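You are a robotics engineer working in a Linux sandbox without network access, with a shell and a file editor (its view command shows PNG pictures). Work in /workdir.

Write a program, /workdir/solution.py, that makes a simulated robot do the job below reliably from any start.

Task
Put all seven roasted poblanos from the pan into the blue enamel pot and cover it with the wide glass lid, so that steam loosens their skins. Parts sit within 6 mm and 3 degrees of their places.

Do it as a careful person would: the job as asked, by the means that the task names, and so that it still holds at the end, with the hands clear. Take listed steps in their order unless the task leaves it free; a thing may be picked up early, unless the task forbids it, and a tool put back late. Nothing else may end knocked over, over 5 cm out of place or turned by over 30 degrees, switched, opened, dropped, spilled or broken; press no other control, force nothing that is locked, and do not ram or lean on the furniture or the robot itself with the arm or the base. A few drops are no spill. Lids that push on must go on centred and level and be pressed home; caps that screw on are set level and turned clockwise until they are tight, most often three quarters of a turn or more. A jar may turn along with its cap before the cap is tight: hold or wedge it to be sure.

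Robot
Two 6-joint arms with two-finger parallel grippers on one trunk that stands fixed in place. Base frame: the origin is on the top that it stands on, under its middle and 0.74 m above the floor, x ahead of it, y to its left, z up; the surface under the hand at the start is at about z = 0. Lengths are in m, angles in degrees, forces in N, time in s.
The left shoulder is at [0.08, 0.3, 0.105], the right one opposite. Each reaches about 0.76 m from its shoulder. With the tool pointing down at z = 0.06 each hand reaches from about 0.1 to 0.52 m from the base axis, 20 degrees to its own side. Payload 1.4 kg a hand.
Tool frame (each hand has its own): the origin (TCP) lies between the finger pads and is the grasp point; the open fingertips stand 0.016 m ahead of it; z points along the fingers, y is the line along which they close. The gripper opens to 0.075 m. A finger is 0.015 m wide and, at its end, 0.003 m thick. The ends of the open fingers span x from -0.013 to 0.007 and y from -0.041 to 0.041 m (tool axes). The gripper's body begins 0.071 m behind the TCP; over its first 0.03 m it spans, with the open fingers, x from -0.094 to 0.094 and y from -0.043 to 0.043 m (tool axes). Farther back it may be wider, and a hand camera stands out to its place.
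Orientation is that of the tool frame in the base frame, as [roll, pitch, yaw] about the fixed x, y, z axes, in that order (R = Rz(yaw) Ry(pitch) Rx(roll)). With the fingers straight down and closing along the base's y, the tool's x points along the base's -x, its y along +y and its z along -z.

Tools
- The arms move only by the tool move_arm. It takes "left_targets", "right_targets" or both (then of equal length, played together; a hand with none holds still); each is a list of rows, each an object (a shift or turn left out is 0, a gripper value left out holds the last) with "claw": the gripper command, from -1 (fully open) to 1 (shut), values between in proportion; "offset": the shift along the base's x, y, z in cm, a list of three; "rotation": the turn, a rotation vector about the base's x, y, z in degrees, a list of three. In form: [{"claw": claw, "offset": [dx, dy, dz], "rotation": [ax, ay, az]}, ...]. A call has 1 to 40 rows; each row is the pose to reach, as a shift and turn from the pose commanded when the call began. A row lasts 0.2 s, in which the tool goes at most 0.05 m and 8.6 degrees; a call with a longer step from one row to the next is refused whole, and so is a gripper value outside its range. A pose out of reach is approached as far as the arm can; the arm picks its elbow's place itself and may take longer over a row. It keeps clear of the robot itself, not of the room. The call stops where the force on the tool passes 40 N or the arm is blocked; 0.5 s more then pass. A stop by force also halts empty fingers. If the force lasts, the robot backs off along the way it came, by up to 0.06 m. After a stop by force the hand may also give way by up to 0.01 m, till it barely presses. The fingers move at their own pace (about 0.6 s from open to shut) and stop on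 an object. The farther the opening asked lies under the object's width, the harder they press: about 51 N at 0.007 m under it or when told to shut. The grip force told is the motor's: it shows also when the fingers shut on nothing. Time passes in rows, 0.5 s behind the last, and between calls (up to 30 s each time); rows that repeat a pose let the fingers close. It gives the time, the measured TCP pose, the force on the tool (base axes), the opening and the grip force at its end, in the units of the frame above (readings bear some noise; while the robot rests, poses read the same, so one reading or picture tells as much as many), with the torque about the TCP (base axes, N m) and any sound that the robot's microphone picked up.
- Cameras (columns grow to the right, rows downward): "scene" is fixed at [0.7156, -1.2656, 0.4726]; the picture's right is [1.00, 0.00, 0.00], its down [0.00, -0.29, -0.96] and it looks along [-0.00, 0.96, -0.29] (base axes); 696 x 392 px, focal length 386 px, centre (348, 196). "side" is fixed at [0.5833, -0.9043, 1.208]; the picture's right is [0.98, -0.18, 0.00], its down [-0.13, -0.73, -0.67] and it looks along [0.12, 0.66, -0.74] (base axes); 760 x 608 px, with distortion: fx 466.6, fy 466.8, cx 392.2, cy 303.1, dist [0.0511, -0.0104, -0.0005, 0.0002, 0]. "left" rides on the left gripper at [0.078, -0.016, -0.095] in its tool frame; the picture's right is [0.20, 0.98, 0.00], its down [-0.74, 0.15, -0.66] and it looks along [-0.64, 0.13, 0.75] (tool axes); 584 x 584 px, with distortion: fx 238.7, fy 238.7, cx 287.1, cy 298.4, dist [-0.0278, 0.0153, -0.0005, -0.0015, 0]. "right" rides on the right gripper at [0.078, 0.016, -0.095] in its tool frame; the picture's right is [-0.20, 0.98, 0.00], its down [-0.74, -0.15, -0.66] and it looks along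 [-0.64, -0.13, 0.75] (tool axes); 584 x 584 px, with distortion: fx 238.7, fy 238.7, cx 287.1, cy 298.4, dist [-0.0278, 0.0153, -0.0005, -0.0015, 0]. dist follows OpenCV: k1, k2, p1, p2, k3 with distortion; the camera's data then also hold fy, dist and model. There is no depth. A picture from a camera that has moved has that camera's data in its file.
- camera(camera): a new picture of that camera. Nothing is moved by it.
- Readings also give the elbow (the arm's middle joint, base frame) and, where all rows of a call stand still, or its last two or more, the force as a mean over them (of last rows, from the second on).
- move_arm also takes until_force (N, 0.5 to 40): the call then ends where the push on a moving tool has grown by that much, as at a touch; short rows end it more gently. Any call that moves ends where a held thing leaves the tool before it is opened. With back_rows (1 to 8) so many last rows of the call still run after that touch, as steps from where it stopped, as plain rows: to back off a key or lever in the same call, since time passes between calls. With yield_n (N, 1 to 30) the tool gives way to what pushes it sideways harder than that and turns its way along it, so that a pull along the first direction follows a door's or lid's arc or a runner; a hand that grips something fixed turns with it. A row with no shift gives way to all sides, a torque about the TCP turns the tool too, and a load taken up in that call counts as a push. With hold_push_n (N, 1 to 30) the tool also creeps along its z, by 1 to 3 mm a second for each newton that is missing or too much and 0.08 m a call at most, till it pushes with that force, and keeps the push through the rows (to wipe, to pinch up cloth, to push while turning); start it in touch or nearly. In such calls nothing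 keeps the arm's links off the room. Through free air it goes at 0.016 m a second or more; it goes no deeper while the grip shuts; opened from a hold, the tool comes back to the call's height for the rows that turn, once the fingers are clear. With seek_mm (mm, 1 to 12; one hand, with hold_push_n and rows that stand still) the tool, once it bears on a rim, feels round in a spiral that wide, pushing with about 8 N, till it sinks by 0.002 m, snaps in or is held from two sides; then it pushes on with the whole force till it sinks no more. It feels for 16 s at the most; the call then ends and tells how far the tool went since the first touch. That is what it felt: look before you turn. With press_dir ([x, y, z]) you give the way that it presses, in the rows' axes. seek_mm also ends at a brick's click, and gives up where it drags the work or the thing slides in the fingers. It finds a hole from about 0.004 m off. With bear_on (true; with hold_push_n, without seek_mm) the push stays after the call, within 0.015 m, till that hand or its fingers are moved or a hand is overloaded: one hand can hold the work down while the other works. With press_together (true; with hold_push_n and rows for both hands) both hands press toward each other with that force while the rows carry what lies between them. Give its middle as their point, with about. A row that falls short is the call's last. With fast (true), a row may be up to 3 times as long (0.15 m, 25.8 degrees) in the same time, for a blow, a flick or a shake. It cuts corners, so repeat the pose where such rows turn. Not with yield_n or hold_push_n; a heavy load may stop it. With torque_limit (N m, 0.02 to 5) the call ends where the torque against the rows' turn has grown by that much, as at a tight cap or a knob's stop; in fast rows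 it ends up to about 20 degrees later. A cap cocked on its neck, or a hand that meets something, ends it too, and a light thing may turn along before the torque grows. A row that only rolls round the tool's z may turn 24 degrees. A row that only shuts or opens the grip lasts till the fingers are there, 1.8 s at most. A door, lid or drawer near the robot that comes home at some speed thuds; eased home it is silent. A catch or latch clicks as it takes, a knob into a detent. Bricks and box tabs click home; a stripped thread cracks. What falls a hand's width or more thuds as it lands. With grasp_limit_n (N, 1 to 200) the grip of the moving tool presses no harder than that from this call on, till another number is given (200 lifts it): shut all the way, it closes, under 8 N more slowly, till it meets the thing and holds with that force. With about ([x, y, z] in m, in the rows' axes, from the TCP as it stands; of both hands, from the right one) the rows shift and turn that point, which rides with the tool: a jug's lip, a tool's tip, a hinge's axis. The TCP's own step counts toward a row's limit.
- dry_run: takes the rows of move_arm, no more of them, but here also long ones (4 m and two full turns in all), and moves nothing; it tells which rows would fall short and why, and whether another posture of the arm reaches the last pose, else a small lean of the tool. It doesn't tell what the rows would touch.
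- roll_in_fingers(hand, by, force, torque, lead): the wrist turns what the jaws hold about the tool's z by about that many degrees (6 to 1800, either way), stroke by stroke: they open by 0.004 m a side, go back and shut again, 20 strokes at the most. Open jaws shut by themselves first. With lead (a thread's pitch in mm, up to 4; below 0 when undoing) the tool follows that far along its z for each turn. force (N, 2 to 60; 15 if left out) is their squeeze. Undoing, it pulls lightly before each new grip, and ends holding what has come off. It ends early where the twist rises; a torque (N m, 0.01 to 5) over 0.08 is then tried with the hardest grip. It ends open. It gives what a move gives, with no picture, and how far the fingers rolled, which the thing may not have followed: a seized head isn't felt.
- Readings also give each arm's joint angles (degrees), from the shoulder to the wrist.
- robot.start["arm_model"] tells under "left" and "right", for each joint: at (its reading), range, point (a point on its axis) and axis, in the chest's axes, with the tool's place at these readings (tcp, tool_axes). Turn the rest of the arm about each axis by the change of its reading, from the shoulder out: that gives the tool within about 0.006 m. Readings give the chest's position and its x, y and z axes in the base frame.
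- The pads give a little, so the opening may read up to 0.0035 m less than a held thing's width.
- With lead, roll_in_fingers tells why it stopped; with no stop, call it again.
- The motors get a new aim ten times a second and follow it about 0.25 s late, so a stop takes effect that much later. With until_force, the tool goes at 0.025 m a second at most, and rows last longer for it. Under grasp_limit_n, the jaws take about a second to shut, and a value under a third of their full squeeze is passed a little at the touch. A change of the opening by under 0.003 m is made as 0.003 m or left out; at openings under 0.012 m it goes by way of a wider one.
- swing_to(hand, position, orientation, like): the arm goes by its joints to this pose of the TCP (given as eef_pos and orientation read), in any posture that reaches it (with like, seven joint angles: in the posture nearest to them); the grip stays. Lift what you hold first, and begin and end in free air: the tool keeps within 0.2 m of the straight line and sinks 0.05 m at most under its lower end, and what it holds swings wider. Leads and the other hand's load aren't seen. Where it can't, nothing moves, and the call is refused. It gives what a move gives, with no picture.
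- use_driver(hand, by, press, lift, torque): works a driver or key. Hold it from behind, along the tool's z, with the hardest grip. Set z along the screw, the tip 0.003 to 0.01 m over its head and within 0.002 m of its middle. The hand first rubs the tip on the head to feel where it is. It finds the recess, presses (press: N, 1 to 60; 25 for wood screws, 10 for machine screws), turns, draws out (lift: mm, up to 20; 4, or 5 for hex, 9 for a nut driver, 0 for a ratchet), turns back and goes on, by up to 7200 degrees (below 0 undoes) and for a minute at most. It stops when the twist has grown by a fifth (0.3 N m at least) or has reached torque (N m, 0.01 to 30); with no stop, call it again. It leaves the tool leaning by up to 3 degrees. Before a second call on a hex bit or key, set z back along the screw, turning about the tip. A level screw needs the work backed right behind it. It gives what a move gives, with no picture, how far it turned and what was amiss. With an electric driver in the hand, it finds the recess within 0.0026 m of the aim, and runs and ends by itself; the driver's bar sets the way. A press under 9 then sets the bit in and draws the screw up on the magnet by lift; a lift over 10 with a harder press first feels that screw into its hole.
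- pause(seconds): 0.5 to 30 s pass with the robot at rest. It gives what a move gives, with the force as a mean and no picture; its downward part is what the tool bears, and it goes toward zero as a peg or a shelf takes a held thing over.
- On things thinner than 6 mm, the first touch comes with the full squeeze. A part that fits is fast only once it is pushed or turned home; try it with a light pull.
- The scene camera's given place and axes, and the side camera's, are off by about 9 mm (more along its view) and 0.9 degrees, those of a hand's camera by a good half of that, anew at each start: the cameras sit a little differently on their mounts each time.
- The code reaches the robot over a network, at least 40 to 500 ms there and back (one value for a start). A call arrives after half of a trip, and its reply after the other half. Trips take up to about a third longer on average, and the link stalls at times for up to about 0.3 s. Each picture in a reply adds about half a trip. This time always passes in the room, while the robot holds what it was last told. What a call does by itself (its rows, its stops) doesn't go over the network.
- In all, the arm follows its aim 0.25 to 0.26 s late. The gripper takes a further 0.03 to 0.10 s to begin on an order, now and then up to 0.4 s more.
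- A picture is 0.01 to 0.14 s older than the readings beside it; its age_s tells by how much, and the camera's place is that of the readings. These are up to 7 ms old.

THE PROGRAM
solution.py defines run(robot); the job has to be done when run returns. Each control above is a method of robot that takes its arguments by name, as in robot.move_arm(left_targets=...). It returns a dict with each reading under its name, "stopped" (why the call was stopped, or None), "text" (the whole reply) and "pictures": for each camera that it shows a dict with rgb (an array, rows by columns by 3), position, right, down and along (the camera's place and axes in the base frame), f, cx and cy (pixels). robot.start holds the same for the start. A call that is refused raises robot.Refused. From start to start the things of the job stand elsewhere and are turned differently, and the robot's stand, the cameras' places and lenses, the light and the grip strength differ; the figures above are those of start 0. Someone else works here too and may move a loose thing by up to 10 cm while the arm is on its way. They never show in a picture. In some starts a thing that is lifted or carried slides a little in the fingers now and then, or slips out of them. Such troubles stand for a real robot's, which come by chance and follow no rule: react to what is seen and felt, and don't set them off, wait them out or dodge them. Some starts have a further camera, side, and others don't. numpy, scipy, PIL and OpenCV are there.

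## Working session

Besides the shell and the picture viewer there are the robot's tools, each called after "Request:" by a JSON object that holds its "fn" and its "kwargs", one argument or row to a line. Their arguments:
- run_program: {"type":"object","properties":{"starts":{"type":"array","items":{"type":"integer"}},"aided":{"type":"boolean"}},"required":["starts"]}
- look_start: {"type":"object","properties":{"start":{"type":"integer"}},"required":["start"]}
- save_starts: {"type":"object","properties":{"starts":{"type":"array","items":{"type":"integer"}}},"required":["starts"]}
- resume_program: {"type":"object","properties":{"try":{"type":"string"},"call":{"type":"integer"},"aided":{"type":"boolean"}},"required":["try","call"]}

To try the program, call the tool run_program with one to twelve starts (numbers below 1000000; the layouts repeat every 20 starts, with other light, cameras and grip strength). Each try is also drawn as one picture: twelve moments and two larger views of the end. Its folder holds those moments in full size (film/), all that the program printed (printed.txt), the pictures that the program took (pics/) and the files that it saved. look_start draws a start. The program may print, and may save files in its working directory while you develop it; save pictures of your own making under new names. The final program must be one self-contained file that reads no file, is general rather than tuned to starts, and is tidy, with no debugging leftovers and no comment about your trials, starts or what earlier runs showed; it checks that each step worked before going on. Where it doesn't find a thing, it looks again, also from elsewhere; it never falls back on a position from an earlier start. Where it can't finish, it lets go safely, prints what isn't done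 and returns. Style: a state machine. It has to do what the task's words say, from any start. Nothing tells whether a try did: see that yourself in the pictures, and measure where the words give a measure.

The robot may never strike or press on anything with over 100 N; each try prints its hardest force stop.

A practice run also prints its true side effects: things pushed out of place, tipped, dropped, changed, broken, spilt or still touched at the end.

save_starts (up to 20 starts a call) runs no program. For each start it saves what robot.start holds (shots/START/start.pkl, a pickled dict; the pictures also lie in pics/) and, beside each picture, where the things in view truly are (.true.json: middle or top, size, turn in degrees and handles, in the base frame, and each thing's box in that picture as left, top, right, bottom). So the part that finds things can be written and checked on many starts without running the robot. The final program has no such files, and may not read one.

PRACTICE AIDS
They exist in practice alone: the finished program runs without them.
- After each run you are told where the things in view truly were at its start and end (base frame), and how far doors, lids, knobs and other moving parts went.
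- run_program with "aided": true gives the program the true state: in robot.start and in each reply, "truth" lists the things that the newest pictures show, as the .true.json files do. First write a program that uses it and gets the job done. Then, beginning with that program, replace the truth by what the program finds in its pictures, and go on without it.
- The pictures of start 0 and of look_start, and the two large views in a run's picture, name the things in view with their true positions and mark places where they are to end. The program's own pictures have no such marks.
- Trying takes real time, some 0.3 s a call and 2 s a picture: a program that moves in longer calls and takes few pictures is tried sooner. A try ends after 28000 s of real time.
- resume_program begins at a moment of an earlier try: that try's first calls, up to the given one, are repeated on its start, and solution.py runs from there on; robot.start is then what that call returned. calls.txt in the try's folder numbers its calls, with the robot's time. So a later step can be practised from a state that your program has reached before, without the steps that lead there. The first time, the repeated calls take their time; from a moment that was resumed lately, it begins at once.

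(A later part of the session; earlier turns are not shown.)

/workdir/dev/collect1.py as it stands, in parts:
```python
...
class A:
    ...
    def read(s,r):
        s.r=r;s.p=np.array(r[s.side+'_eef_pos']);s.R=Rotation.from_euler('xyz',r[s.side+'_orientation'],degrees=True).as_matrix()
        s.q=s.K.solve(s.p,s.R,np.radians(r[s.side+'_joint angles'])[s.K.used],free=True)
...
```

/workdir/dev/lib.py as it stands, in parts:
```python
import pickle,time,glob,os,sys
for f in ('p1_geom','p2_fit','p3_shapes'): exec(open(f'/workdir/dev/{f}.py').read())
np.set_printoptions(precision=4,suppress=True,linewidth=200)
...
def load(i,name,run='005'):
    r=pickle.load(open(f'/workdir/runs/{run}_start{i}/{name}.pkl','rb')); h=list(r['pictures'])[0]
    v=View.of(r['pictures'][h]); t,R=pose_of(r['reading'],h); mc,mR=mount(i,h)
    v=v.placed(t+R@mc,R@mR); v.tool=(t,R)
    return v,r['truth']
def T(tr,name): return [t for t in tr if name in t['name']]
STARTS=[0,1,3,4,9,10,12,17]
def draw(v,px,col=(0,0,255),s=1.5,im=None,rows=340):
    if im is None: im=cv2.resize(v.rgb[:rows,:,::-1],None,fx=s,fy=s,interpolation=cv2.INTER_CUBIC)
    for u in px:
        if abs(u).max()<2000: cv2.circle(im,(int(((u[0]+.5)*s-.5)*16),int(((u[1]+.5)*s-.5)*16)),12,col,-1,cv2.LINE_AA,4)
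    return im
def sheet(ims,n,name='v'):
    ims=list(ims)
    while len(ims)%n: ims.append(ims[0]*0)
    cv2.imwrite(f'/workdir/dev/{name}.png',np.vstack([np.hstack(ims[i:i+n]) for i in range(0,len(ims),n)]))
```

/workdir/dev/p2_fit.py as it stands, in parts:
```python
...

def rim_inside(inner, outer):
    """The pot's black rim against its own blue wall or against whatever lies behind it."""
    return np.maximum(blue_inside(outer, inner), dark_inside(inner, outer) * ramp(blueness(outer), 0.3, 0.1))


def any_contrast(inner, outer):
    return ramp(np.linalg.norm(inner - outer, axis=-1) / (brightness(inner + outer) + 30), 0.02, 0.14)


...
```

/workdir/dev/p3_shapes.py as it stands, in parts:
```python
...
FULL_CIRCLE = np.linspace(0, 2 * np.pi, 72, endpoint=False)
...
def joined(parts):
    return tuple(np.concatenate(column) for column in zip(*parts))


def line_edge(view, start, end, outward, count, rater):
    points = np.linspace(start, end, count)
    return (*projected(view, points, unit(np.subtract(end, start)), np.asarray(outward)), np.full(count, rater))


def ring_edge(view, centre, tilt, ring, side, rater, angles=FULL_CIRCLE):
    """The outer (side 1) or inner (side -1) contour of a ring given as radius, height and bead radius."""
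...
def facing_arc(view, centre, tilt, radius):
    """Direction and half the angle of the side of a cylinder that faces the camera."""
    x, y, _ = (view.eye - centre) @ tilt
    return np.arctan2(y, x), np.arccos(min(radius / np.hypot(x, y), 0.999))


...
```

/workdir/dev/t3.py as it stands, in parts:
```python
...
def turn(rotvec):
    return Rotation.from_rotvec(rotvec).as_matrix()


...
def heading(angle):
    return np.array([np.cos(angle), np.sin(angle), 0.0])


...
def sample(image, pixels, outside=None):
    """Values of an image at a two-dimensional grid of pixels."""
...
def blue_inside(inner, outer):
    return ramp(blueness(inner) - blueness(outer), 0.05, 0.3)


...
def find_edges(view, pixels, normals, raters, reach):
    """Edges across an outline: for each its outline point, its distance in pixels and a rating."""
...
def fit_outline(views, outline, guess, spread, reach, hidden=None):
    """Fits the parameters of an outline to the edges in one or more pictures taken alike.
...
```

View /workdir/dev/v.png

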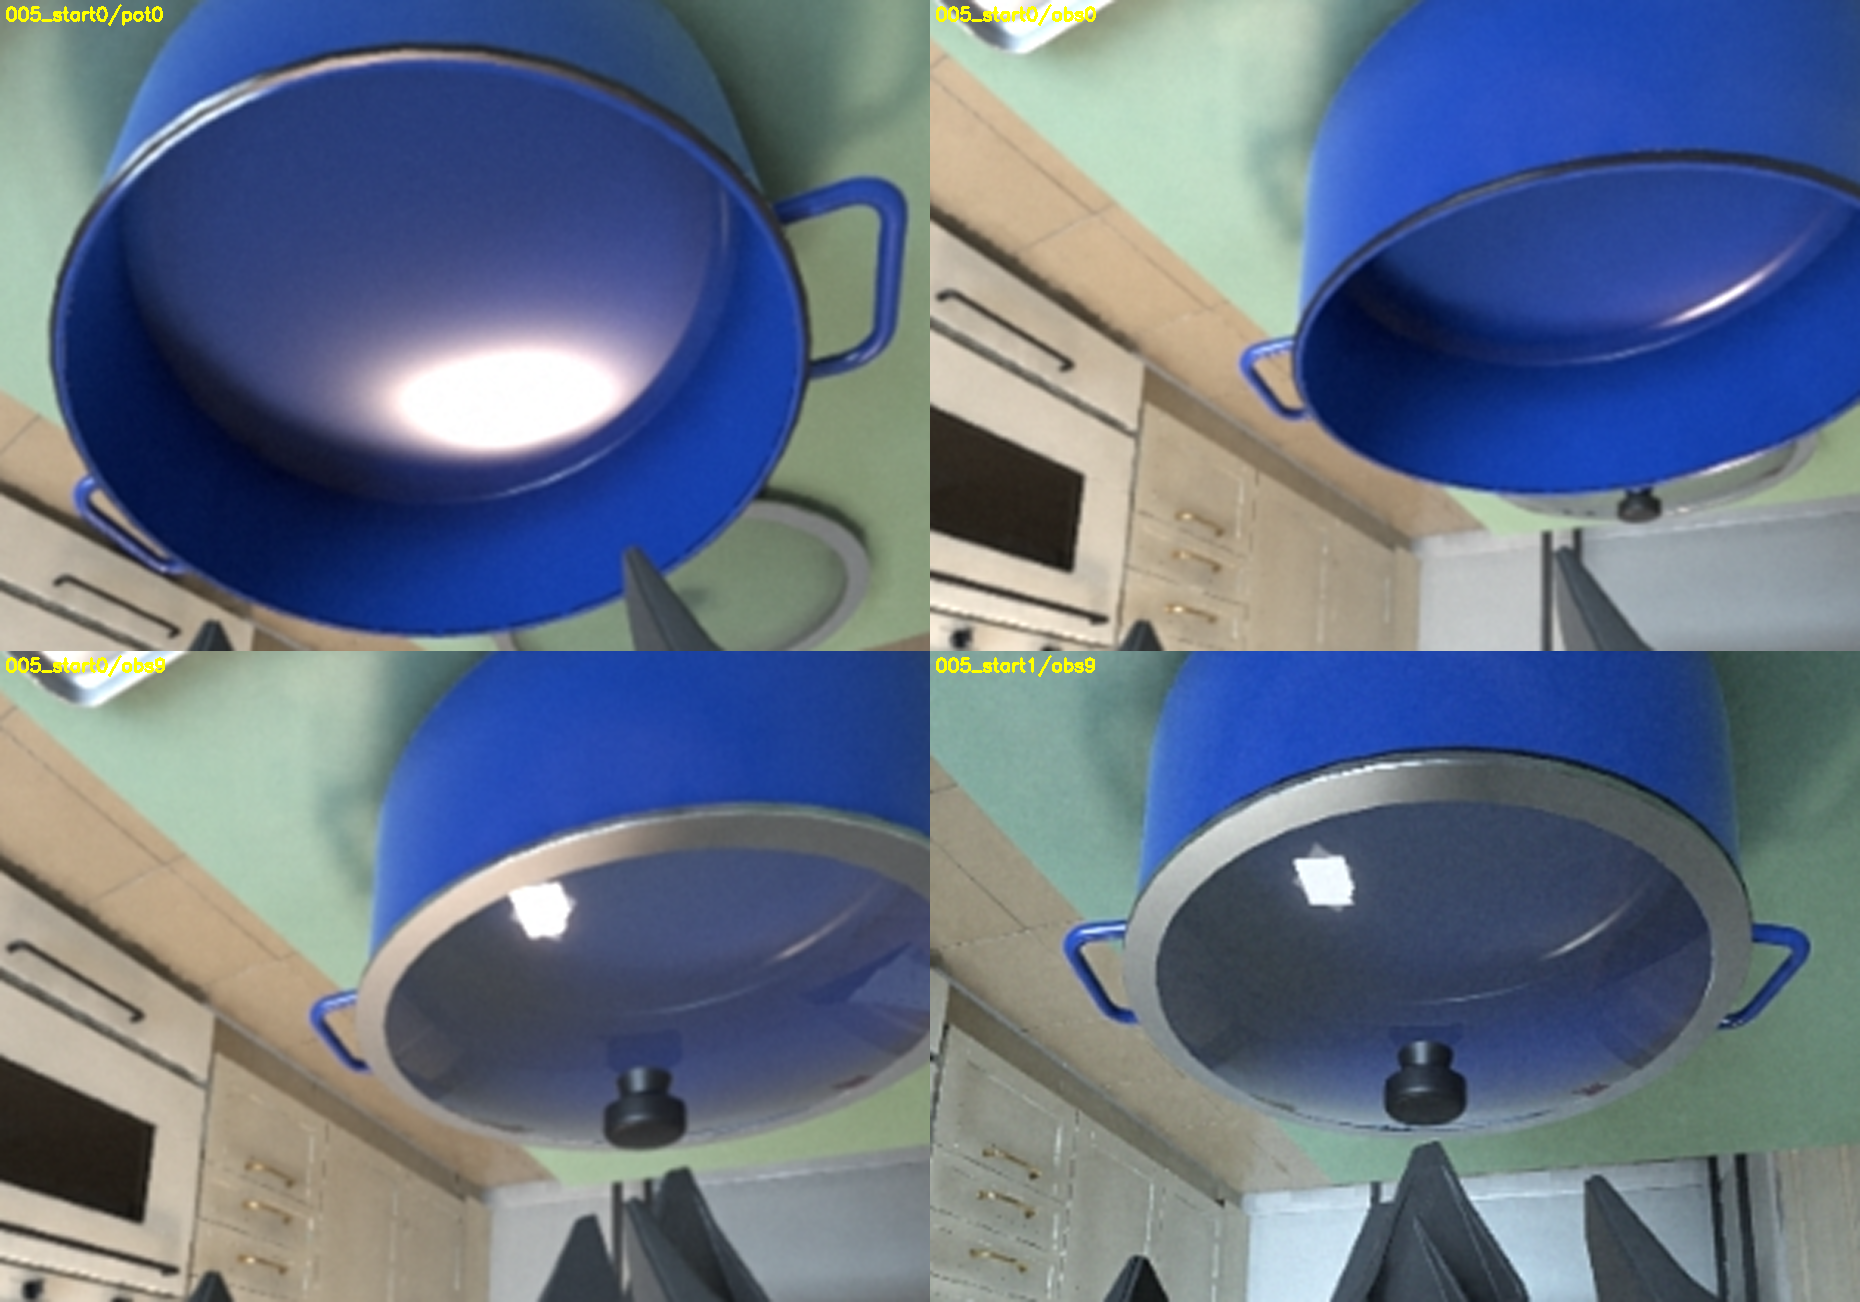

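```bash
cd /workdir; cat >> dev/lib.py <<'E'
from scipy.optimize import least_squares
from scipy.sparse import lil_matrix
def fit_dims(data,outline,S,sp,extra=lambda S:[],iters=4,reach=35):
    """data: list of (view, guess, ctx)"""
    n=len(S); m=len(sp); X=[None]*len(data)
    for it in range(iters):
        obs=[];Q=[]
        for k,(v,g,c) in enumerate(data):
            x,q,vis=fit_outline([v],lambda x:outline(v,x,S,c),g,sp,reach)
            px,nr,ra=outline(v,x,S,c); pt,di,rt=find_edges(v,px,nr,ra,4); kk=abs(di)<(3 if it<2 else 1.5); pt,di,rt=pt[kk],di[kk],rt[kk]
            obs.append((pt,px[pt]+di[:,None]*nr[pt],nr[pt],rt)); X[k]=x;Q.append(q)
        print(np.round(Q,2))
        def res(z):
            r=[]
            for k,(d,o) in enumerate(zip(data,obs)):
                px=outline(d[0],z[n+m*k:n+m+m*k],z[:n],d[2])[0][o[0]]
                r.append(((px-o[1])*o[2]).sum(1)*o[3])
            r.append(extra(z[:n]))
            return np.concatenate(r)
        z0=np.r_[S,np.ravel(X)]; sp_=lil_matrix((len(res(z0)),len(z0))); sp_[:,:n]=1; r0=0
        for k,o in enumerate(obs): l=len(o[0]); sp_[r0:r0+l,n+m*k:n+m+m*k]=1; r0+=l
        s=least_squares(res,z0,jac_sparsity=sp_,loss='soft_l1',f_scale=0.4,tr_options=dict(atol=1e-12,btol=1e-12,maxiter=3000),x_scale='jac',max_nfev=15); S=s.x[:n]; X=list(s.x[n:].reshape(-1,m))
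        print(S,np.median(np.abs(s.fun)))
    return S,X
E
cat > dev/t4.py <<'E'
exec(open('/workdir/dev/lib.py').read())
def blue_outside(a,b): return blue_inside(b,a)
def pot_outline(view,x,S,wall=True):
    centre,tilt=x[:3],turn([x[3],x[4],0])
    parts=[ring_edge(view,centre,tilt,(S[0],0.11,0),1,blue_inside)]
    if wall:
        mid,half=facing_arc(view,centre,tilt,S[1])
        parts.append(ring_edge(view,centre,tilt,(0.142-S[3],S[4],S[3]),1,blue_outside,mid+half*np.linspace(-.9,.9,24)))
        parts.append(ring_edge(view,centre,tilt,(S[1]-S[2],S[2],S[2]),1,blue_inside,mid+half*np.linspace(-.9,.9,40)))
        for s in (-1,1):
            o=tilt@heading(mid+s*half)
            parts.append(line_edge(view,centre+S[1]*o+0.02*tilt[:,2],centre+S[1]*o+0.08*tilt[:,2],o,8,blue_inside))
    else:
        parts.append(ring_edge(view,centre,tilt,(0.142-S[3],S[4],S[3]),1,dark_inside))
    return joined(parts)
data=[]
for i in STARTS:
    for n in ('pot0','pot1','obs0'):
        v,tr=load(i,n); c=np.array(T(tr,'pot')[0]['centre']); c[2]=0
        data.append((v,np.r_[c,0,0],np.linalg.norm((v.eye-c)[:2])>0.16))
S,X=fit_dims(data,pot_outline,np.array([0.139,0.139,0.017,0.0025,0.107]),[.02,.02,.02,.06,.06])
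for d,x in zip(data,X):
    v=d[0]; t=v.tool[0]; lev=turn([x[3],x[4],0]).T@(x[:3]-t)+t
    print(((x[:3]-d[1][:3])*1000).round(1),np.degrees(x[3:]).round(1),((lev-d[1][:3])*1000).round(1))
sheet([draw(d[0],pot_outline(d[0],x,S,d[2])[0],s=1.1) for d,x in list(zip(data,X))[:6]],3)
E
cat > dev/t5.py <<'E'
exec(open('/workdir/dev/lib.py').read())
def lid_outline(view,x,S,c):
    centre,tilt=x[:3],turn([x[3],x[4],0])
    parts=[ring_edge(view,centre,tilt,(0.145-S[0],S[1],S[0]),1,steel_inside),ring_edge(view,centre,tilt,(S[2],S[3],0),1,steel_outside)]
    if c:
        mid,half=facing_arc(view,centre,tilt,0.02)
        parts.append(ring_edge(view,centre,tilt,(S[7]-S[4],0.06-S[4],S[4]),1,dark_inside,mid+np.pi+(np.pi-half)*np.linspace(-1,1,14)))
        parts.append(ring_edge(view,centre,tilt,(S[7]-S[6],S[5]+S[6],S[6]),1,dark_inside,mid+half*np.r_[-1,-.85,-.7,-.55,.55,.7,.85,1]))
    return joined(parts)
data=[]
for i in STARTS:
    for n in ('lid0','lid1','lid2','obs9'):
        v,tr=load(i,n); c=np.array(T(tr,'lid')[0]['centre']); c[2]-=.03
        data.append((v,np.r_[c,0,0],True))
S,X=fit_dims(data,lid_outline,np.array([0.001,0.009,0.131,0.018,0.004,0.044,0.003,0.02]),[.02,.02,.02,.06,.06])
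for d,x in zip(data,X):
    v=d[0]; t=v.tool[0]; lev=turn([x[3],x[4],0]).T@(x[:3]-t)+t
    print(((x[:3]-d[1][:3])*1000).round(1),np.degrees(x[3:]).round(1),((lev-d[1][:3])*1000).round(1))
sheet([draw(d[0],lid_outline(d[0],x,S,d[2])[0],s=.82) for d,x in list(zip(data,X))[:16]],4,'v2')
E
python dev/t4.py & python dev/t5.py > dev/o5.txt; wait; cat dev/o5.txt
```

```text
[0.84 0.79 0.82 0.78 0.79 0.82 0.81 0.75 0.86 0.84 0.78 0.87 0.75 0.81 0.83 0.77 0.77 0.81 0.81 0.86 0.79 0.75 0.75 0.76]
[0.1394 0.1398 0.0194 0.0006 0.1079] 0.34055012678490115
[0.87 0.79 0.87 0.87 0.81 0.89 0.88 0.76 0.91 0.92 0.65 0.93 0.83 0.81 0.88 0.8  0.78 0.9  0.84 0.87 0.82 0.81 0.8  0.79]
[0.1394 0.1399 0.0195 0.0005 0.1079] 0.3402838076242395
[0.86 0.79 0.87 0.86 0.81 0.89 0.88 0.77 0.91 0.92 0.64 0.93 0.84 0.82 0.87 0.8  0.78 0.9  0.83 0.87 0.82 0.82 0.8  0.78]
[0.1394 0.1399 0.0198 0.0004 0.108 ] 0.1957787547164535
[0.86 0.79 0.87 0.87 0.8  0.89 0.89 0.77 0.91 0.92 0.65 0.92 0.83 0.82 0.88 0.8  0.78 0.91 0.82 0.87 0.83 0.82 0.8  0.79]
[0.1394 0.1399 0.0198 0.0005 0.108 ] 0.19499376952204164
[11.7 30.3 23.9] [ 2.8 -4.3] [-7.6 17.8 13.3]
[ 6.4 28.7 11.4] [ 3.1 -4.6] [-8.1 19.   7.1]
[ 25.1 -13.9   9. ] [-1.8 -5.2] [-1.  -4.7 13.5]
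[14.3  8.3 19.1] [ 0.  -4.1] [-3.3  8.2 13.9]
[11.2 12.1 19.6] [ 0.4 -4.5] [-2.9 10.8 17.4]
[22.6 -5.6 10.3] [-1.1 -5.2] [-4.1  0.1 11.2]
[ 6.2  8.2 15.7] [ 1.6 -1. ] [ 1.4  0.6 11.9]
[ 3.3  9.7 13.1] [ 1.9 -1.6] [-1.8  3.7 11.4]
[12.7 -2.1 12.1] [ 0.7 -0.9] [ 7.8 -5.5  9. ]
[ 0.8 23.9 19.4] [ 2.8 -1.9] [-7.8 11.  12.4]
[ 2.1 26.4 11.1] [ 2.6 -2.5] [-5.7 18.2  7.9]
[16.6  8.4 21.1] [ 1.4 -3.8] [-2.4  1.3 13.5]
[-6.4  0.7  3.1] [-0.4  1. ] [-1.6  2.5  5. ]
[-2.1  1.6  3.2] [0.3 1. ] [1.1 0.7 3.5]
[ 1.6 -4.9  2.5] [-0.6 -1.3] [-5.4 -1.6  4.3]
[ -1.3 -28.   -5.9] [-3.1  1.7] [  7.1 -12.7  -0.7]
[  1.8 -22.4   0.3] [-2.9  1.5] [  6.9 -12.9   1.7]
[-12.6 -21.1 -12.5] [-2.1  2.8] [ 3.  -9.3 -3.9]
[-13.6 -33.5 -10.6] [-2.8  4.4] [  7.9 -19.7  -2.9]
[ -4.7 -30.   -3.3] [-2.9  3.6] [  7.4 -20.1  -1.7]
[-24.5 -25.1 -13.4] [-1.8  5.2] [  4.4 -15.   -5.7]
[ 0.4 16.3 19. ] [ 3.3 -0.5] [-1.8  1.8 13.2]
[-2.4 15.  15.6] [ 3.3 -1.2] [-6.4  4.6 13. ]
[14.   5.5 19.1] [ 1.8 -1.1] [ 8.2 -3.6 11.7]
[0.71 0.61 0.6  0.66 0.71 0.66 0.58 0.65 0.71 0.62 0.58 0.65 0.73 0.66 0.57 0.66 0.68 0.65 0.63 0.7  0.67 0.66 0.67 0.68 0.73 0.65 0.6  0.65 0.69 0.59 0.55 0.67]
[-0.0069  0.0115  0.1306  0.0162  0.0036  0.0469 -0.0001  0.0195] 0.3752377785513248
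[0.74 0.68 0.6  0.76 0.87 0.74 0.62 0.69 0.74 0.65 0.52 0.78 0.82 0.71 0.63 0.79 0.82 0.69 0.67 0.83 0.76 0.71 0.61 0.8  0.73 0.7  0.67 0.79 0.82 0.65 0.59 0.84]
[-0.009   0.013   0.1305  0.0159  0.0023  0.0463  0.0021  0.0194] 0.33586481875649143
[0.78 0.72 0.59 0.76 0.87 0.76 0.6  0.73 0.8  0.7  0.53 0.8  0.81 0.74 0.61 0.87 0.84 0.7  0.64 0.88 0.77 0.74 0.6  0.84 0.8  0.72 0.65 0.82 0.85 0.67 0.61 0.81]
[-0.0096  0.0133  0.1305  0.0158  0.0027  0.0465  0.0013  0.0194] 0.2270058894308269
[0.77 0.71 0.59 0.76 0.87 0.77 0.6  0.73 0.81 0.7  0.55 0.81 0.81 0.75 0.61 0.88 0.83 0.7  0.64 0.87 0.82 0.74 0.64 0.87 0.8  0.74 0.65 0.86 0.81 0.7  0.61 0.8 ]
[-0.0104  0.0138  0.1305  0.016   0.0025  0.0462  0.0019  0.0193] 0.21959267370562163
[16.3 11.2 11.9] [ 1. -3.] [3.3 6.7 4. ]
[ 9.1 -0.6  5.3] [-0.3 -3.3] [1.5 0.1 0.3]
[8.4 0.5 1.2] [-0.4 -3.5] [2.4 1.1 0.3]
[17.1 -5.1  5.5] [-0.1 -5.4] [-1.1 -4.9  3. ]
[ 3.1 12.3  5.6] [ 0.6 -2.6] [-8.8  9.6 -5.1]
[0.4 8.5 2.6] [ 1.5 -2.3] [-5.1  4.8 -1.5]
[0.2 4.2 3.7] [ 1.4 -2.2] [-3.7  1.7  3.3]
[16.4  4.6  7.1] [ 1.  -5.7] [-3.5  1.  -0.1]
[ 1.9 10.5  3.1] [ 2.3 -1. ] [-2.8 -0.1 -1.3]
[0.6 6.8 2.1] [ 2.5 -1.3] [-2.5  0.8 -1.3]
[-1.4  6.9  3. ] [ 2.7 -1.1] [-3.2  2.3  2.4]
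[12.7  3.4 10. ] [ 2.5 -1.9] [ 5.8 -5.4 -0.3]
[ 3.1  6.  -0.1] [-0.3 -0.3] [ 1.6  7.2 -0.8]
[2.2 3.6 2.9] [ 1.3 -2.2] [-3.1  0.5 -1. ]
[1.5 1.8 3.3] [ 1.4 -2.1] [-2.1 -0.7  2.9]
[11.9 12.7 17.4] [ 3.4 -4.2] [-2.3  1.1  2.1]
[  4.5 -17.6  -1.7] [-2.6 -1.6] [ -2.8  -5.7 -10.2]
[-0.6 -9.4 -3.2] [-2.6 -0.9] [-2.8 -3.2 -4.6]
[-1.9 -6.6 -0.1] [-2.5 -0.5] [-2.8 -2.4 -0.4]
[ 1.7  1.5 -0.9] [ 1.2 -1.7] [-4.7 -2.9 -6.2]
[-24.5 -23.5 -28.9] [0.9 4.2] [ -3.7 -27.9 -15.9]
[-13.1 -12.4 -13.8] [1.1 4. ] [ -2.7 -15.3  -8.7]
[-12.9  -1.7  -6.1] [1.8 4.4] [-4.8 -5.  -6. ]
[ -6.2 -10.7 -14. ] [-0.2  2. ] [  1.3  -9.7 -12.3]
[-9.7 16.9 -7.2] [3.3 2.9] [ 3.4  1.6 -3.4]
[-5.8  7.1 -1.8] [4.7 1.1] [-3.2 -4.3 -3.1]
[-6.4  5.8  0.7] [4.6 0.9] [-4.8 -2.2  0.2]
[-11.  -12.7 -14.4] [0.6 4.1] [  5.1 -15.3 -14.8]
[5.4 5.5 6.6] [ 2.  -2.2] [-4.7 -3.5 -7.5]
[1.6 6.5 3. ] [ 2.6 -1.9] [-2.7  0.7 -1.5]
[-0.6  5.7  3.9] [ 2.4 -2. ] [-4.1  1.5  3.3]
[15.2  7.2 15.7] [ 3.7 -1.8] [ 9.2 -5.3  0.7]
```

View /workdir/dev/v2.png

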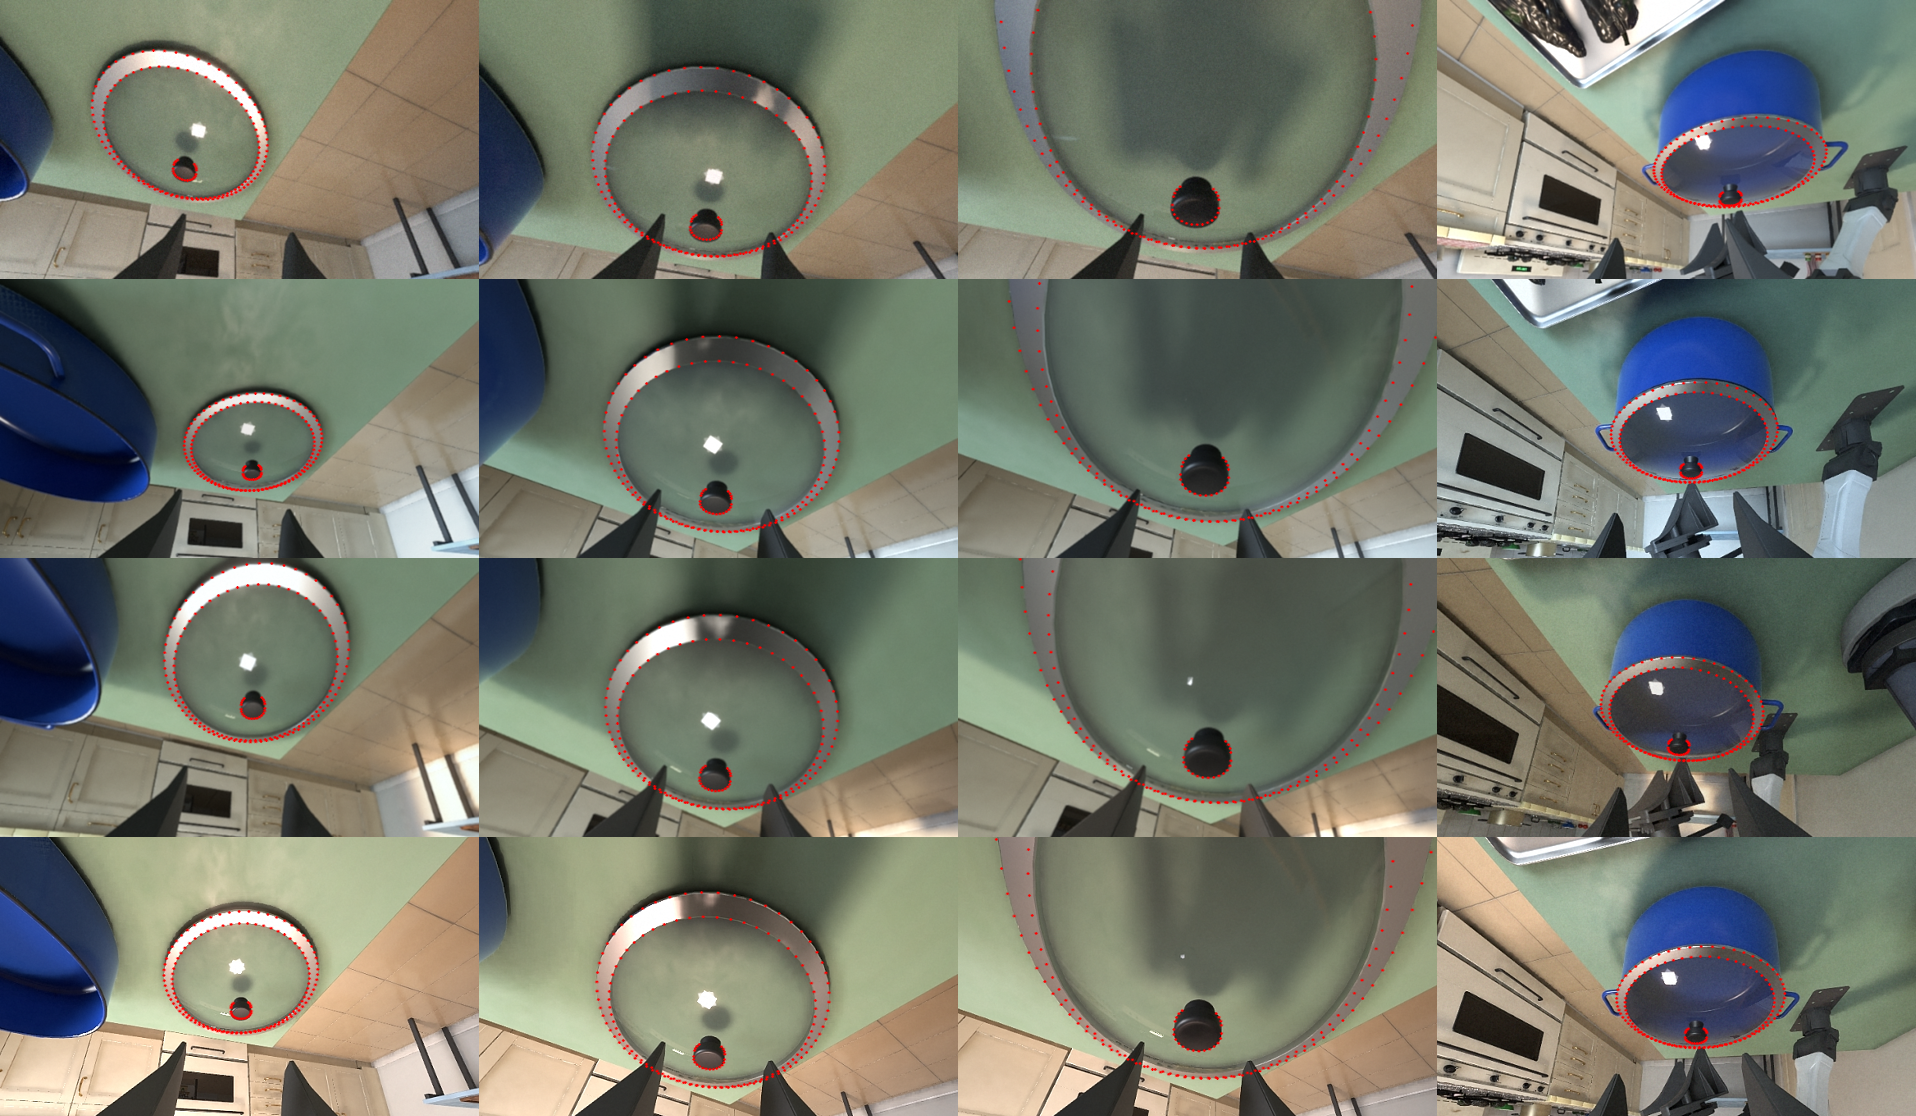

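```bash
cd /workdir; cat > dev/t5.py <<'E'
exec(open('/workdir/dev/lib.py').read())
def lid_outline(view,x,S,c):
    centre,tilt=x[:3],turn([x[3],x[4],0])
    mid,half=facing_arc(view,centre,tilt,0.02)
    parts=[ring_edge(view,centre,tilt,(0.145,S[0],0),1,steel_inside,mid+FULL_CIRCLE),ring_edge(view,centre,tilt,(S[1],S[2],0),1,steel_outside,mid+FULL_CIRCLE)]
    if c:
        parts.append(ring_edge(view,centre,tilt,(S[6]-S[3],0.06-S[3],S[3]),1,dark_inside,mid+np.pi+(np.pi-half)*np.linspace(-1,1,14)))
        parts.append(ring_edge(view,centre,tilt,(S[6]-S[5],S[4]+S[5],S[5]),1,dark_inside,mid+half*np.r_[-1,-.85,-.7,-.55,.55,.7,.85,1]))
    return joined(parts)
data=[]
for i in STARTS:
    for n in ('lid0','lid1','obs9'):
        v,tr=load(i,n); c=np.array(T(tr,'lid')[0]['centre']); c[2]-=.03
        data.append((v,np.r_[c,0,0],True))
S,X=fit_dims(data,lid_outline,np.array([0.010,0.1305,0.016,0.003,0.046,0.002,0.0195]),[.02,.02,.02,.06,.06],iters=3)
ims=[]
for k in (0,1,2,4,5,7,8,9,11,13,14):
    v=data[k][0]; x=X[k]; centre,tilt=x[:3],turn([x[3],x[4],0]); mid,half=facing_arc(v,centre,tilt,0.02)
    a=mid+np.linspace(-np.pi,np.pi,900)
    row=[]
    for ring in ((0.145,S[0],0),(S[1],S[2],0)):
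        px,nr,_=ring_edge(v,centre,tilt,ring,1,steel_inside,a)
        st=np.linspace(-9,9,91); im=sample(v.rgb,px[None]+st[:,None,None]*nr[None])[...,::-1].copy(); im[45,::6]=(0,0,255); im[-1]=255; row.append(im)
    ims.append(np.hstack(row))
sheet(ims,1)
E
python dev/t5.py
```

```text
[0.65 0.65 0.67 0.73 0.61 0.7  0.72 0.55 0.73 0.74 0.62 0.7  0.71 0.63 0.74 0.69 0.64 0.72 0.72 0.64 0.69 0.75 0.62 0.72]
[0.0105 0.1305 0.0131 0.0033 0.046  0.0009 0.0195] 0.32540092533977943
[0.89 0.82 0.78 0.94 0.8  0.76 0.89 0.76 0.8  0.96 0.82 0.83 0.87 0.79 0.78 0.86 0.75 0.85 0.88 0.79 0.84 0.92 0.73 0.76]
[0.0116 0.1303 0.0119 0.0031 0.0457 0.0011 0.0195] 0.21804171711484108
[0.97 0.88 0.88 0.98 0.9  0.78 0.98 0.86 0.92 0.98 0.88 0.93 0.93 0.87 0.89 0.96 0.93 0.9  0.95 0.87 0.92 0.93 0.9  0.84]
[0.0118 0.1303 0.0116 0.0031 0.0454 0.0016 0.0195] 0.15770254141548443
```

View /workdir/dev/v.png

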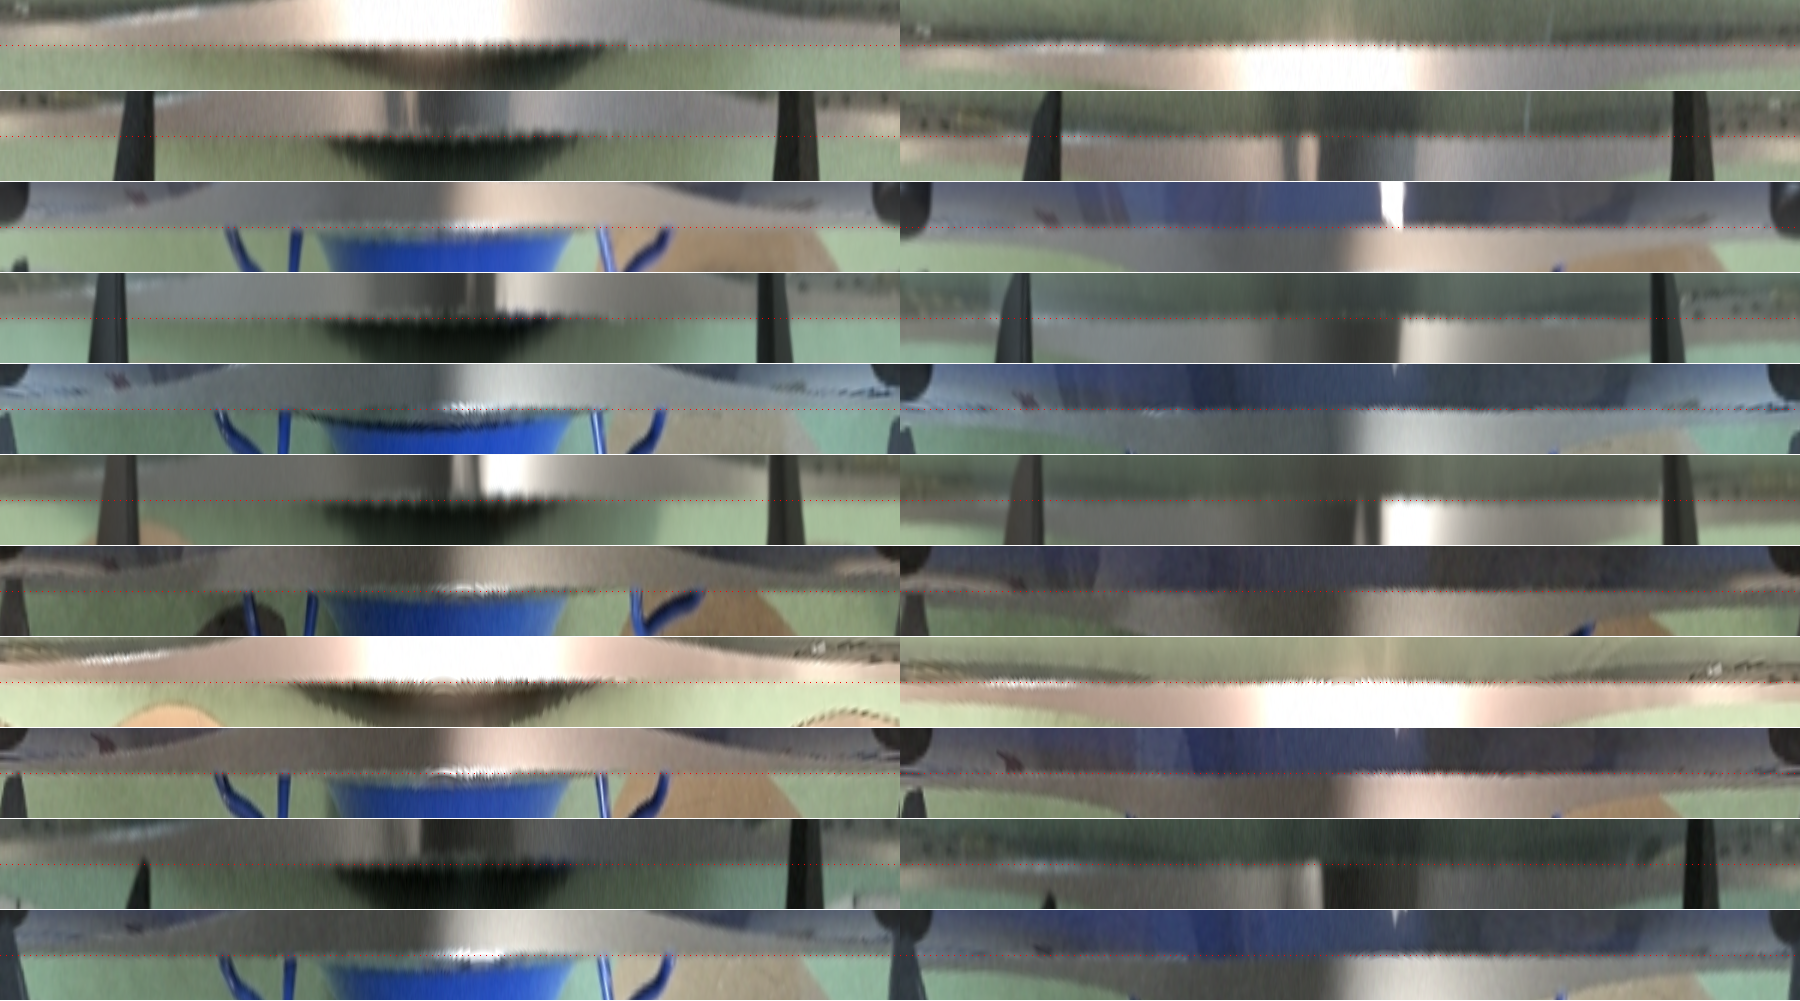

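```bash
cd /workdir; python - <<'E'
s=open('dev/p2_fit.py').read()
a=s.index('def rim_inside'); b=s.index('def any_contrast')
s=s[:a]+'''def blue_outside(inner, outer):
    return blue_inside(outer, inner)


'''+s[b:]
open('dev/p2_fit.py','w').write(s)
E
cat >> dev/p3_shapes.py <<'E'


class Round:
    """The place of a round thing: the middle of its foot and its tilt about x and y."""

    def __init__(self, values, support=0.0):
        self.values, self.support = np.array(values, float), support
        self.centre = self.values[:3]
        self.tilt = turn([self.values[3], self.values[4], 0.0])

    def at(self, height):
        return self.centre + height * self.tilt[:, 2]


def pot_outline(view, pot, wall=True, rim=True):
    centre, tilt = pot.centre, pot.tilt
    middle, half = facing_arc(view, centre, tilt, POT_RADIUS)
    parts = []
    if rim:
        parts.append(ring_edge(view, centre, tilt, (POT_RADIUS - 0.0006, POT_HEIGHT, 0), 1, blue_inside))
    if rim and wall:
        parts.append(ring_edge(view, centre, tilt, (POT_RADIUS + 0.002, POT_HEIGHT - 0.002, 0), 1, blue_outside,
                               middle + half * np.linspace(-0.9, 0.9, 24)))
    if wall:
        parts.append(ring_edge(view, centre, tilt, (POT_RADIUS - 0.02, 0.02, 0.02), 1, blue_inside,
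                               middle + half * np.linspace(-0.9, 0.9, 40)))
        for outward in (tilt @ heading(middle - half), tilt @ heading(middle + half)):
            parts.append(line_edge(view, pot.at(0.02) + POT_RADIUS * outward, pot.at(0.08) + POT_RADIUS * outward,
                                   outward, 8, blue_inside))
    return joined(parts)


def lid_outline(view, lid, knob=True):
    centre, tilt = lid.centre, lid.tilt
    middle, half = facing_arc(view, centre, tilt, KNOB_RADIUS)
    parts = [ring_edge(view, centre, tilt, (LID_RADIUS, BAND_HEIGHT, 0), 1, steel_inside, middle + FULL_CIRCLE[9:-8]),
             ring_edge(view, centre, tilt, (0.1303, BAND_HEIGHT, 0), 1, steel_outside, middle + FULL_CIRCLE)]
    if knob:
        parts.append(ring_edge(view, centre, tilt, (KNOB_RADIUS - 0.003, 0.057, 0.003), 1, dark_inside,
                               middle + np.pi + (np.pi - half) * np.linspace(-1, 1, 20)))
        parts.append(ring_edge(view, centre, tilt, (KNOB_RADIUS - 0.0015, 0.047, 0.0015), 1, dark_inside,
                               middle + half * np.array([-1, -0.85, -0.7, -0.55, 0.55, 0.7, 0.85, 1])))
    return joined(parts)
E
cat > dev/p0_const.py <<'E'
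POT_RADIUS, POT_HEIGHT = 0.140, 0.110
LID_RADIUS, BAND_HEIGHT, SKIRT_HEIGHT = 0.145, 0.0118, 0.008
KNOB_RADIUS, KNOB_HEIGHT = 0.0195, 0.052
E
sed -i "s/for f in ('p1_geom'/for f in ('p0_const','p1_geom'/" dev/lib.py
cat > dev/t6.py <<'E'
exec(open('/workdir/dev/lib.py').read())
rng=np.random.default_rng(1); ims=[]
for i in STARTS:
    v,tr=load(i,'obs0'); c=np.array(T(tr,'pot')[0]['centre']); c[2]=0
    x,q,vis=fit_outline([v],lambda x:pot_outline(v,Round(x)),np.r_[c,0,0],[.02,.02,.02,.06,.06],35); pot=Round(x); print('start',i,round(q,2))
    for n in ('obs1','obs2','obs3','obs_175','obs_160','obs_150','obs9'):
        w,tr=load(i,n); l=T(tr,'lid')[0]; lc=np.array(l['centre'])-[0,0,.03]; pc=np.array(T(tr,'pot')[0]['centre'])-[0,0,.055]
        xy,q2,_=fit_outline([w],lambda y:pot_outline(w,Round(np.r_[y,x[2:]]),rim=False),x[:2],[.01,.01],20)
        g=np.r_[pot.centre+pot.tilt@(lc-pc)+rng.normal(size=3)*.012,x[3:]]
        y,q,vis=fit_outline([w],lambda y:lid_outline(w,Round(y),n=='obs9'),g,[.02,.02,.02,.07,.07],35); lid=Round(y)
        rel=(lid.at(.03)-pot.centre)@pot.tilt; tl=np.degrees(np.arccos(lid.tilt[:,2]@pot.tilt[:,2]))
        print('  ',n,np.abs(w.eye-v.eye).max().round(4),'pot',((xy-x[:2])*1000).round(1),round(q2,2),'lid',round(q,2),'err',((rel-(lc-pc)-[0,0,.03])*1000).round(1),'tilt',tl.round(1),l['tilt'],'true',((lc-pc)*1000).round())
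        if n in('obs1','obs_160'): ims.append(draw(w,lid_outline(w,lid,False)[0],s=.82))
sheet(ims,4)
E
python dev/t6.py
```

```text
start 0 0.88
   obs1 0.0 pot [-0.3  0.6] 0.98 lid 0.81 err [ 1.3  4.5 -3.2] tilt 2.2 3 true [  1.  14. 135.]
   obs2 0.0 pot [-0.3  0.6] 0.98 lid 0.83 err [ 1.2  5.1 -3.1] tilt 3.0 4 true [  1.   5. 124.]
   obs3 0.0 pot [-0.3  0.6] 0.98 lid 0.85 err [ 0.6  5.  -3. ] tilt 2.5 3 true [  1.   1. 124.]
   obs_175 0.0 pot [-0.1  0.6] 1.0 lid 0.86 err [ 0.5  5.6 -2.9] tilt 0.4 0 true [  2.  -2. 102.]
   obs_160 0.0 pot [-0.1  0.6] 1.0 lid 0.83 err [ 0.5  5.5 -2.9] tilt 0.4 0 true [  2.  -2. 102.]
   obs_150 0.0 pot [-0.2  0.6] 1.0 lid 0.83 err [ 0.5  5.6 -2.9] tilt 0.4 0 true [  2.  -2. 102.]
   obs9 0.0 pot [-0.1  0.6] 1.0 lid 0.91 err [ 1.2  5.1 -2.9] tilt 0.4 0 true [  1.  -2. 102.]
start 1 0.89
   obs1 0.0 pot [1.4 1.6] 0.96 lid 0.78 err [ 1.3  7.  -2.9] tilt 4.3 5 true [ -5.   3. 127.]
   obs2 0.0 pot [1.5 1.8] 0.96 lid 0.75 err [ 1.5  6.1 -3.2] tilt 3.7 4 true [ -2.   2. 121.]
   obs3 0.0 pot [1.6 1.9] 0.96 lid 0.75 err [ 1.7  6.4 -3.2] tilt 3.3 4 true [  0.   1. 118.]
   obs_175 0.0 pot [1.7 2. ] 0.98 lid 0.75 err [ 2.5  7.8 -3. ] tilt 0.6 0 true [  1.   0. 102.]
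   obs_160 0.0 pot [1.9 2.1] 0.96 lid 0.76 err [ 2.6  7.7 -3. ] tilt 0.6 0 true [  1.   0. 102.]
   obs_150 0.0 pot [2.  2.2] 0.98 lid 0.76 err [ 2.6  7.6 -2.9] tilt 0.7 0 true [  1.   0. 102.]
   obs9 0.0 pot [2.1 2.4] 0.98 lid 0.8 err [ 2.9  8.  -3. ] tilt 0.7 0 true [  1.   0. 102.]
start 3 0.91
   obs1 0.0 pot [1.3 0.8] 0.98 lid 0.81 err [ 1.4  6.1 -3.4] tilt 3.1 3 true [ -7.  10. 139.]
   obs2 0.0 pot [1.3 0.9] 0.97 lid 0.8 err [ 1.5  6.4 -3.2] tilt 4.0 5 true [ -2.   4. 128.]
   obs3 0.0 pot [1.4 1. ] 0.98 lid 0.8 err [ 1.5  6.1 -3. ] tilt 3.5 4 true [  0.   0. 127.]
   obs_175 0.0 pot [1.5 1.2] 0.97 lid 0.83 err [ 1.4  6.3 -2.8] tilt 3.1 4 true [  3.  -3. 113.]
   obs_160 0.0 pot [1.6 1.4] 0.98 lid 0.85 err [ 1.2  6.6 -2.8] tilt 0.6 0 true [  2.  -3. 102.]
   obs_150 0.0 pot [1.6 1.5] 0.97 lid 0.86 err [ 1.2  6.4 -2.6] tilt 0.6 0 true [  2.  -3. 102.]
   obs9 0.0 pot [1.7 1.7] 0.98 lid 0.95 err [ 1.4  6.7 -2.5] tilt 0.6 0 true [  2.  -3. 102.]
start 4 0.92
   obs1 0.0 pot [0.6 0.8] 0.98 lid 0.78 err [ 1.2  5.3 -4.2] tilt 2.5 3 true [ -5.   8. 138.]
   obs2 0.0 pot [0.7 1. ] 0.98 lid 0.8 err [ 1.6  5.4 -4.4] tilt 3.4 4 true [ -2.   4. 129.]
   obs3 0.0 pot [0.7 1.1] 0.98 lid 0.84 err [ 1.5  5.8 -4.2] tilt 3.2 3 true [  0.  -1. 126.]
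   obs_175 0.0 pot [0.8 1.2] 0.97 lid 0.86 err [ 0.9  5.7 -3.4] tilt 3.0 3 true [  2.  -2. 110.]
   obs_160 0.0 pot [0.7 1.3] 0.98 lid 0.85 err [ 1.5  6.  -3.8] tilt 0.5 0 true [  0.  -1. 102.]
   obs_150 0.0 pot [0.8 1.4] 0.98 lid 0.84 err [ 1.5  5.9 -3.6] tilt 0.5 0 true [  0.  -1. 102.]
   obs9 0.0 pot [0.9 1.6] 0.98 lid 0.93 err [ 1.6  6.2 -3.6] tilt 0.5 0 true [  0.  -1. 102.]
start 9 0.87
   obs1 0.0 pot [ 1.2 -0.1] 0.97 lid 0.83 err [ 2.   4.8 -3.7] tilt 0.8 1 true [ -7.   0. 133.]
   obs2 0.0 pot [ 1.3 -0. ] 0.95 lid 0.86 err [ 2.7  5.  -3.5] tilt 0.8 1 true [ -5.  -1. 128.]
   obs3 0.0 pot [1.3 0. ] 0.97 lid 0.85 err [ 2.4  4.9 -3.7] tilt 0.9 1 true [ -1.  -1. 122.]
   obs_175 0.0 pot [1.4 0.1] 0.98 lid 0.87 err [ 2.5  5.5 -3.9] tilt 1.7 2 true [  0.  -1. 110.]
   obs_160 0.0 pot [1.6 0.1] 0.97 lid 0.86 err [ 2.2  5.1 -4. ] tilt 0.4 0 true [  1.  -1. 103.]
   obs_150 0.0 pot [1.7 0.1] 0.97 lid 0.87 err [ 2.2  5.1 -3.7] tilt 0.3 0 true [  1.  -1. 102.]
   obs9 0.0 pot [1.8 0.2] 0.97 lid 0.89 err [ 2.4  5.4 -3.7] tilt 0.3 0 true [  1.  -1. 102.]
start 10 0.91
   obs1 0.0 pot [0.9 1.7] 0.92 lid 0.86 err [ 1.2  5.6 -2.6] tilt 4.6 5 true [-16. -12. 129.]
   obs2 0.0 pot [0.9 1.8] 0.96 lid 0.87 err [ 1.1  5.4 -2.3] tilt 6.0 6 true [ -4.   4. 119.]
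   obs3 0.0 pot [1.  1.9] 0.96 lid 0.89 err [ 1.2  6.1 -2.5] tilt 5.3 5 true [ -1.   0. 120.]
   obs_175 0.0 pot [1.1 2.1] 0.97 lid 0.9 err [ 0.9  6.5 -2.2] tilt 3.2 3 true [  0.  -3. 109.]
   obs_160 0.0 pot [1.2 2.2] 0.96 lid 0.85 err [ 1.5  6.  -1.7] tilt 1.6 1 true [ -1.  -2. 105.]
   obs_150 0.0 pot [1.2 2.3] 0.96 lid 0.85 err [ 0.9  6.6 -1.6] tilt 0.5 0 true [  0.  -2. 102.]
   obs9 0.0 pot [1.4 2.6] 0.94 lid 0.95 err [ 1.   6.9 -1.6] tilt 0.5 0 true [  0.  -2. 102.]
start 12 0.84
   obs1 0.0 pot [3.4 3.5] 0.93 lid 0.84 err [ 3.3  7.7 -0.3] tilt 4.3 4 true [-16.   5. 134.]
   obs2 0.0 pot [3.5 3.6] 0.94 lid 0.89 err [ 3.4  7.8 -0.7] tilt 5.4 5 true [ -7.   1. 122.]
   obs3 0.0 pot [3.6 3.7] 0.95 lid 0.89 err [ 3.6  7.7 -0.8] tilt 5.4 5 true [ -1.   1. 118.]
   obs_175 0.0 pot [3.6 3.8] 0.99 lid 0.92 err [ 3.6  7.1 -0.2] tilt 3.7 3 true [  3.   0. 109.]
   obs_160 0.0 pot [3.8 3.8] 0.94 lid 0.87 err [ 3.5  8.1 -0.2] tilt 1.0 0 true [  0.  -2. 102.]
   obs_150 0.0 pot [3.8 3.9] 0.96 lid 0.88 err [ 3.6  8.1 -0.2] tilt 1.0 0 true [  0.  -2. 102.]
   obs9 0.0 pot [4.  4.1] 0.96 lid 0.96 err [3.9 8.3 0. ] tilt 1.0 0 true [  0.  -2. 102.]
start 17 0.79
   obs1 0.0 pot [ 3.  -0.1] 0.96 lid 0.8 err [ 2.9  5.2 -3.9] tilt 4.1 5 true [ -5.   1. 126.]
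   obs2 0.0 pot [ 3. -0.] 0.96 lid 0.86 err [ 3.5  5.6 -4.2] tilt 3.7 4 true [ -2.  -1. 118.]
   obs3 0.0 pot [2.9 0.1] 0.94 lid 0.82 err [ 3.6  5.1 -4.4] tilt 3.6 4 true [  0.   0. 113.]
   obs_175 0.0 pot [3.  0.1] 0.96 lid 0.82 err [ 3.1  5.9 -3.9] tilt 0.7 0 true [  3.  -1. 102.]
   obs_160 0.0 pot [3.2 0.1] 0.96 lid 0.82 err [ 3.1  4.9 -3.9] tilt 0.7 0 true [  3.   0. 102.]
   obs_150 0.0 pot [3.2 0.1] 0.96 lid 0.81 err [ 3.1  4.8 -3.8] tilt 0.7 0 true [  3.   0. 102.]
   obs9 0.0 pot [3.2 0.2] 0.96 lid 0.88 err [ 3.4  5.1 -3.9] tilt 0.7 0 true [  3.   0. 102.]
```

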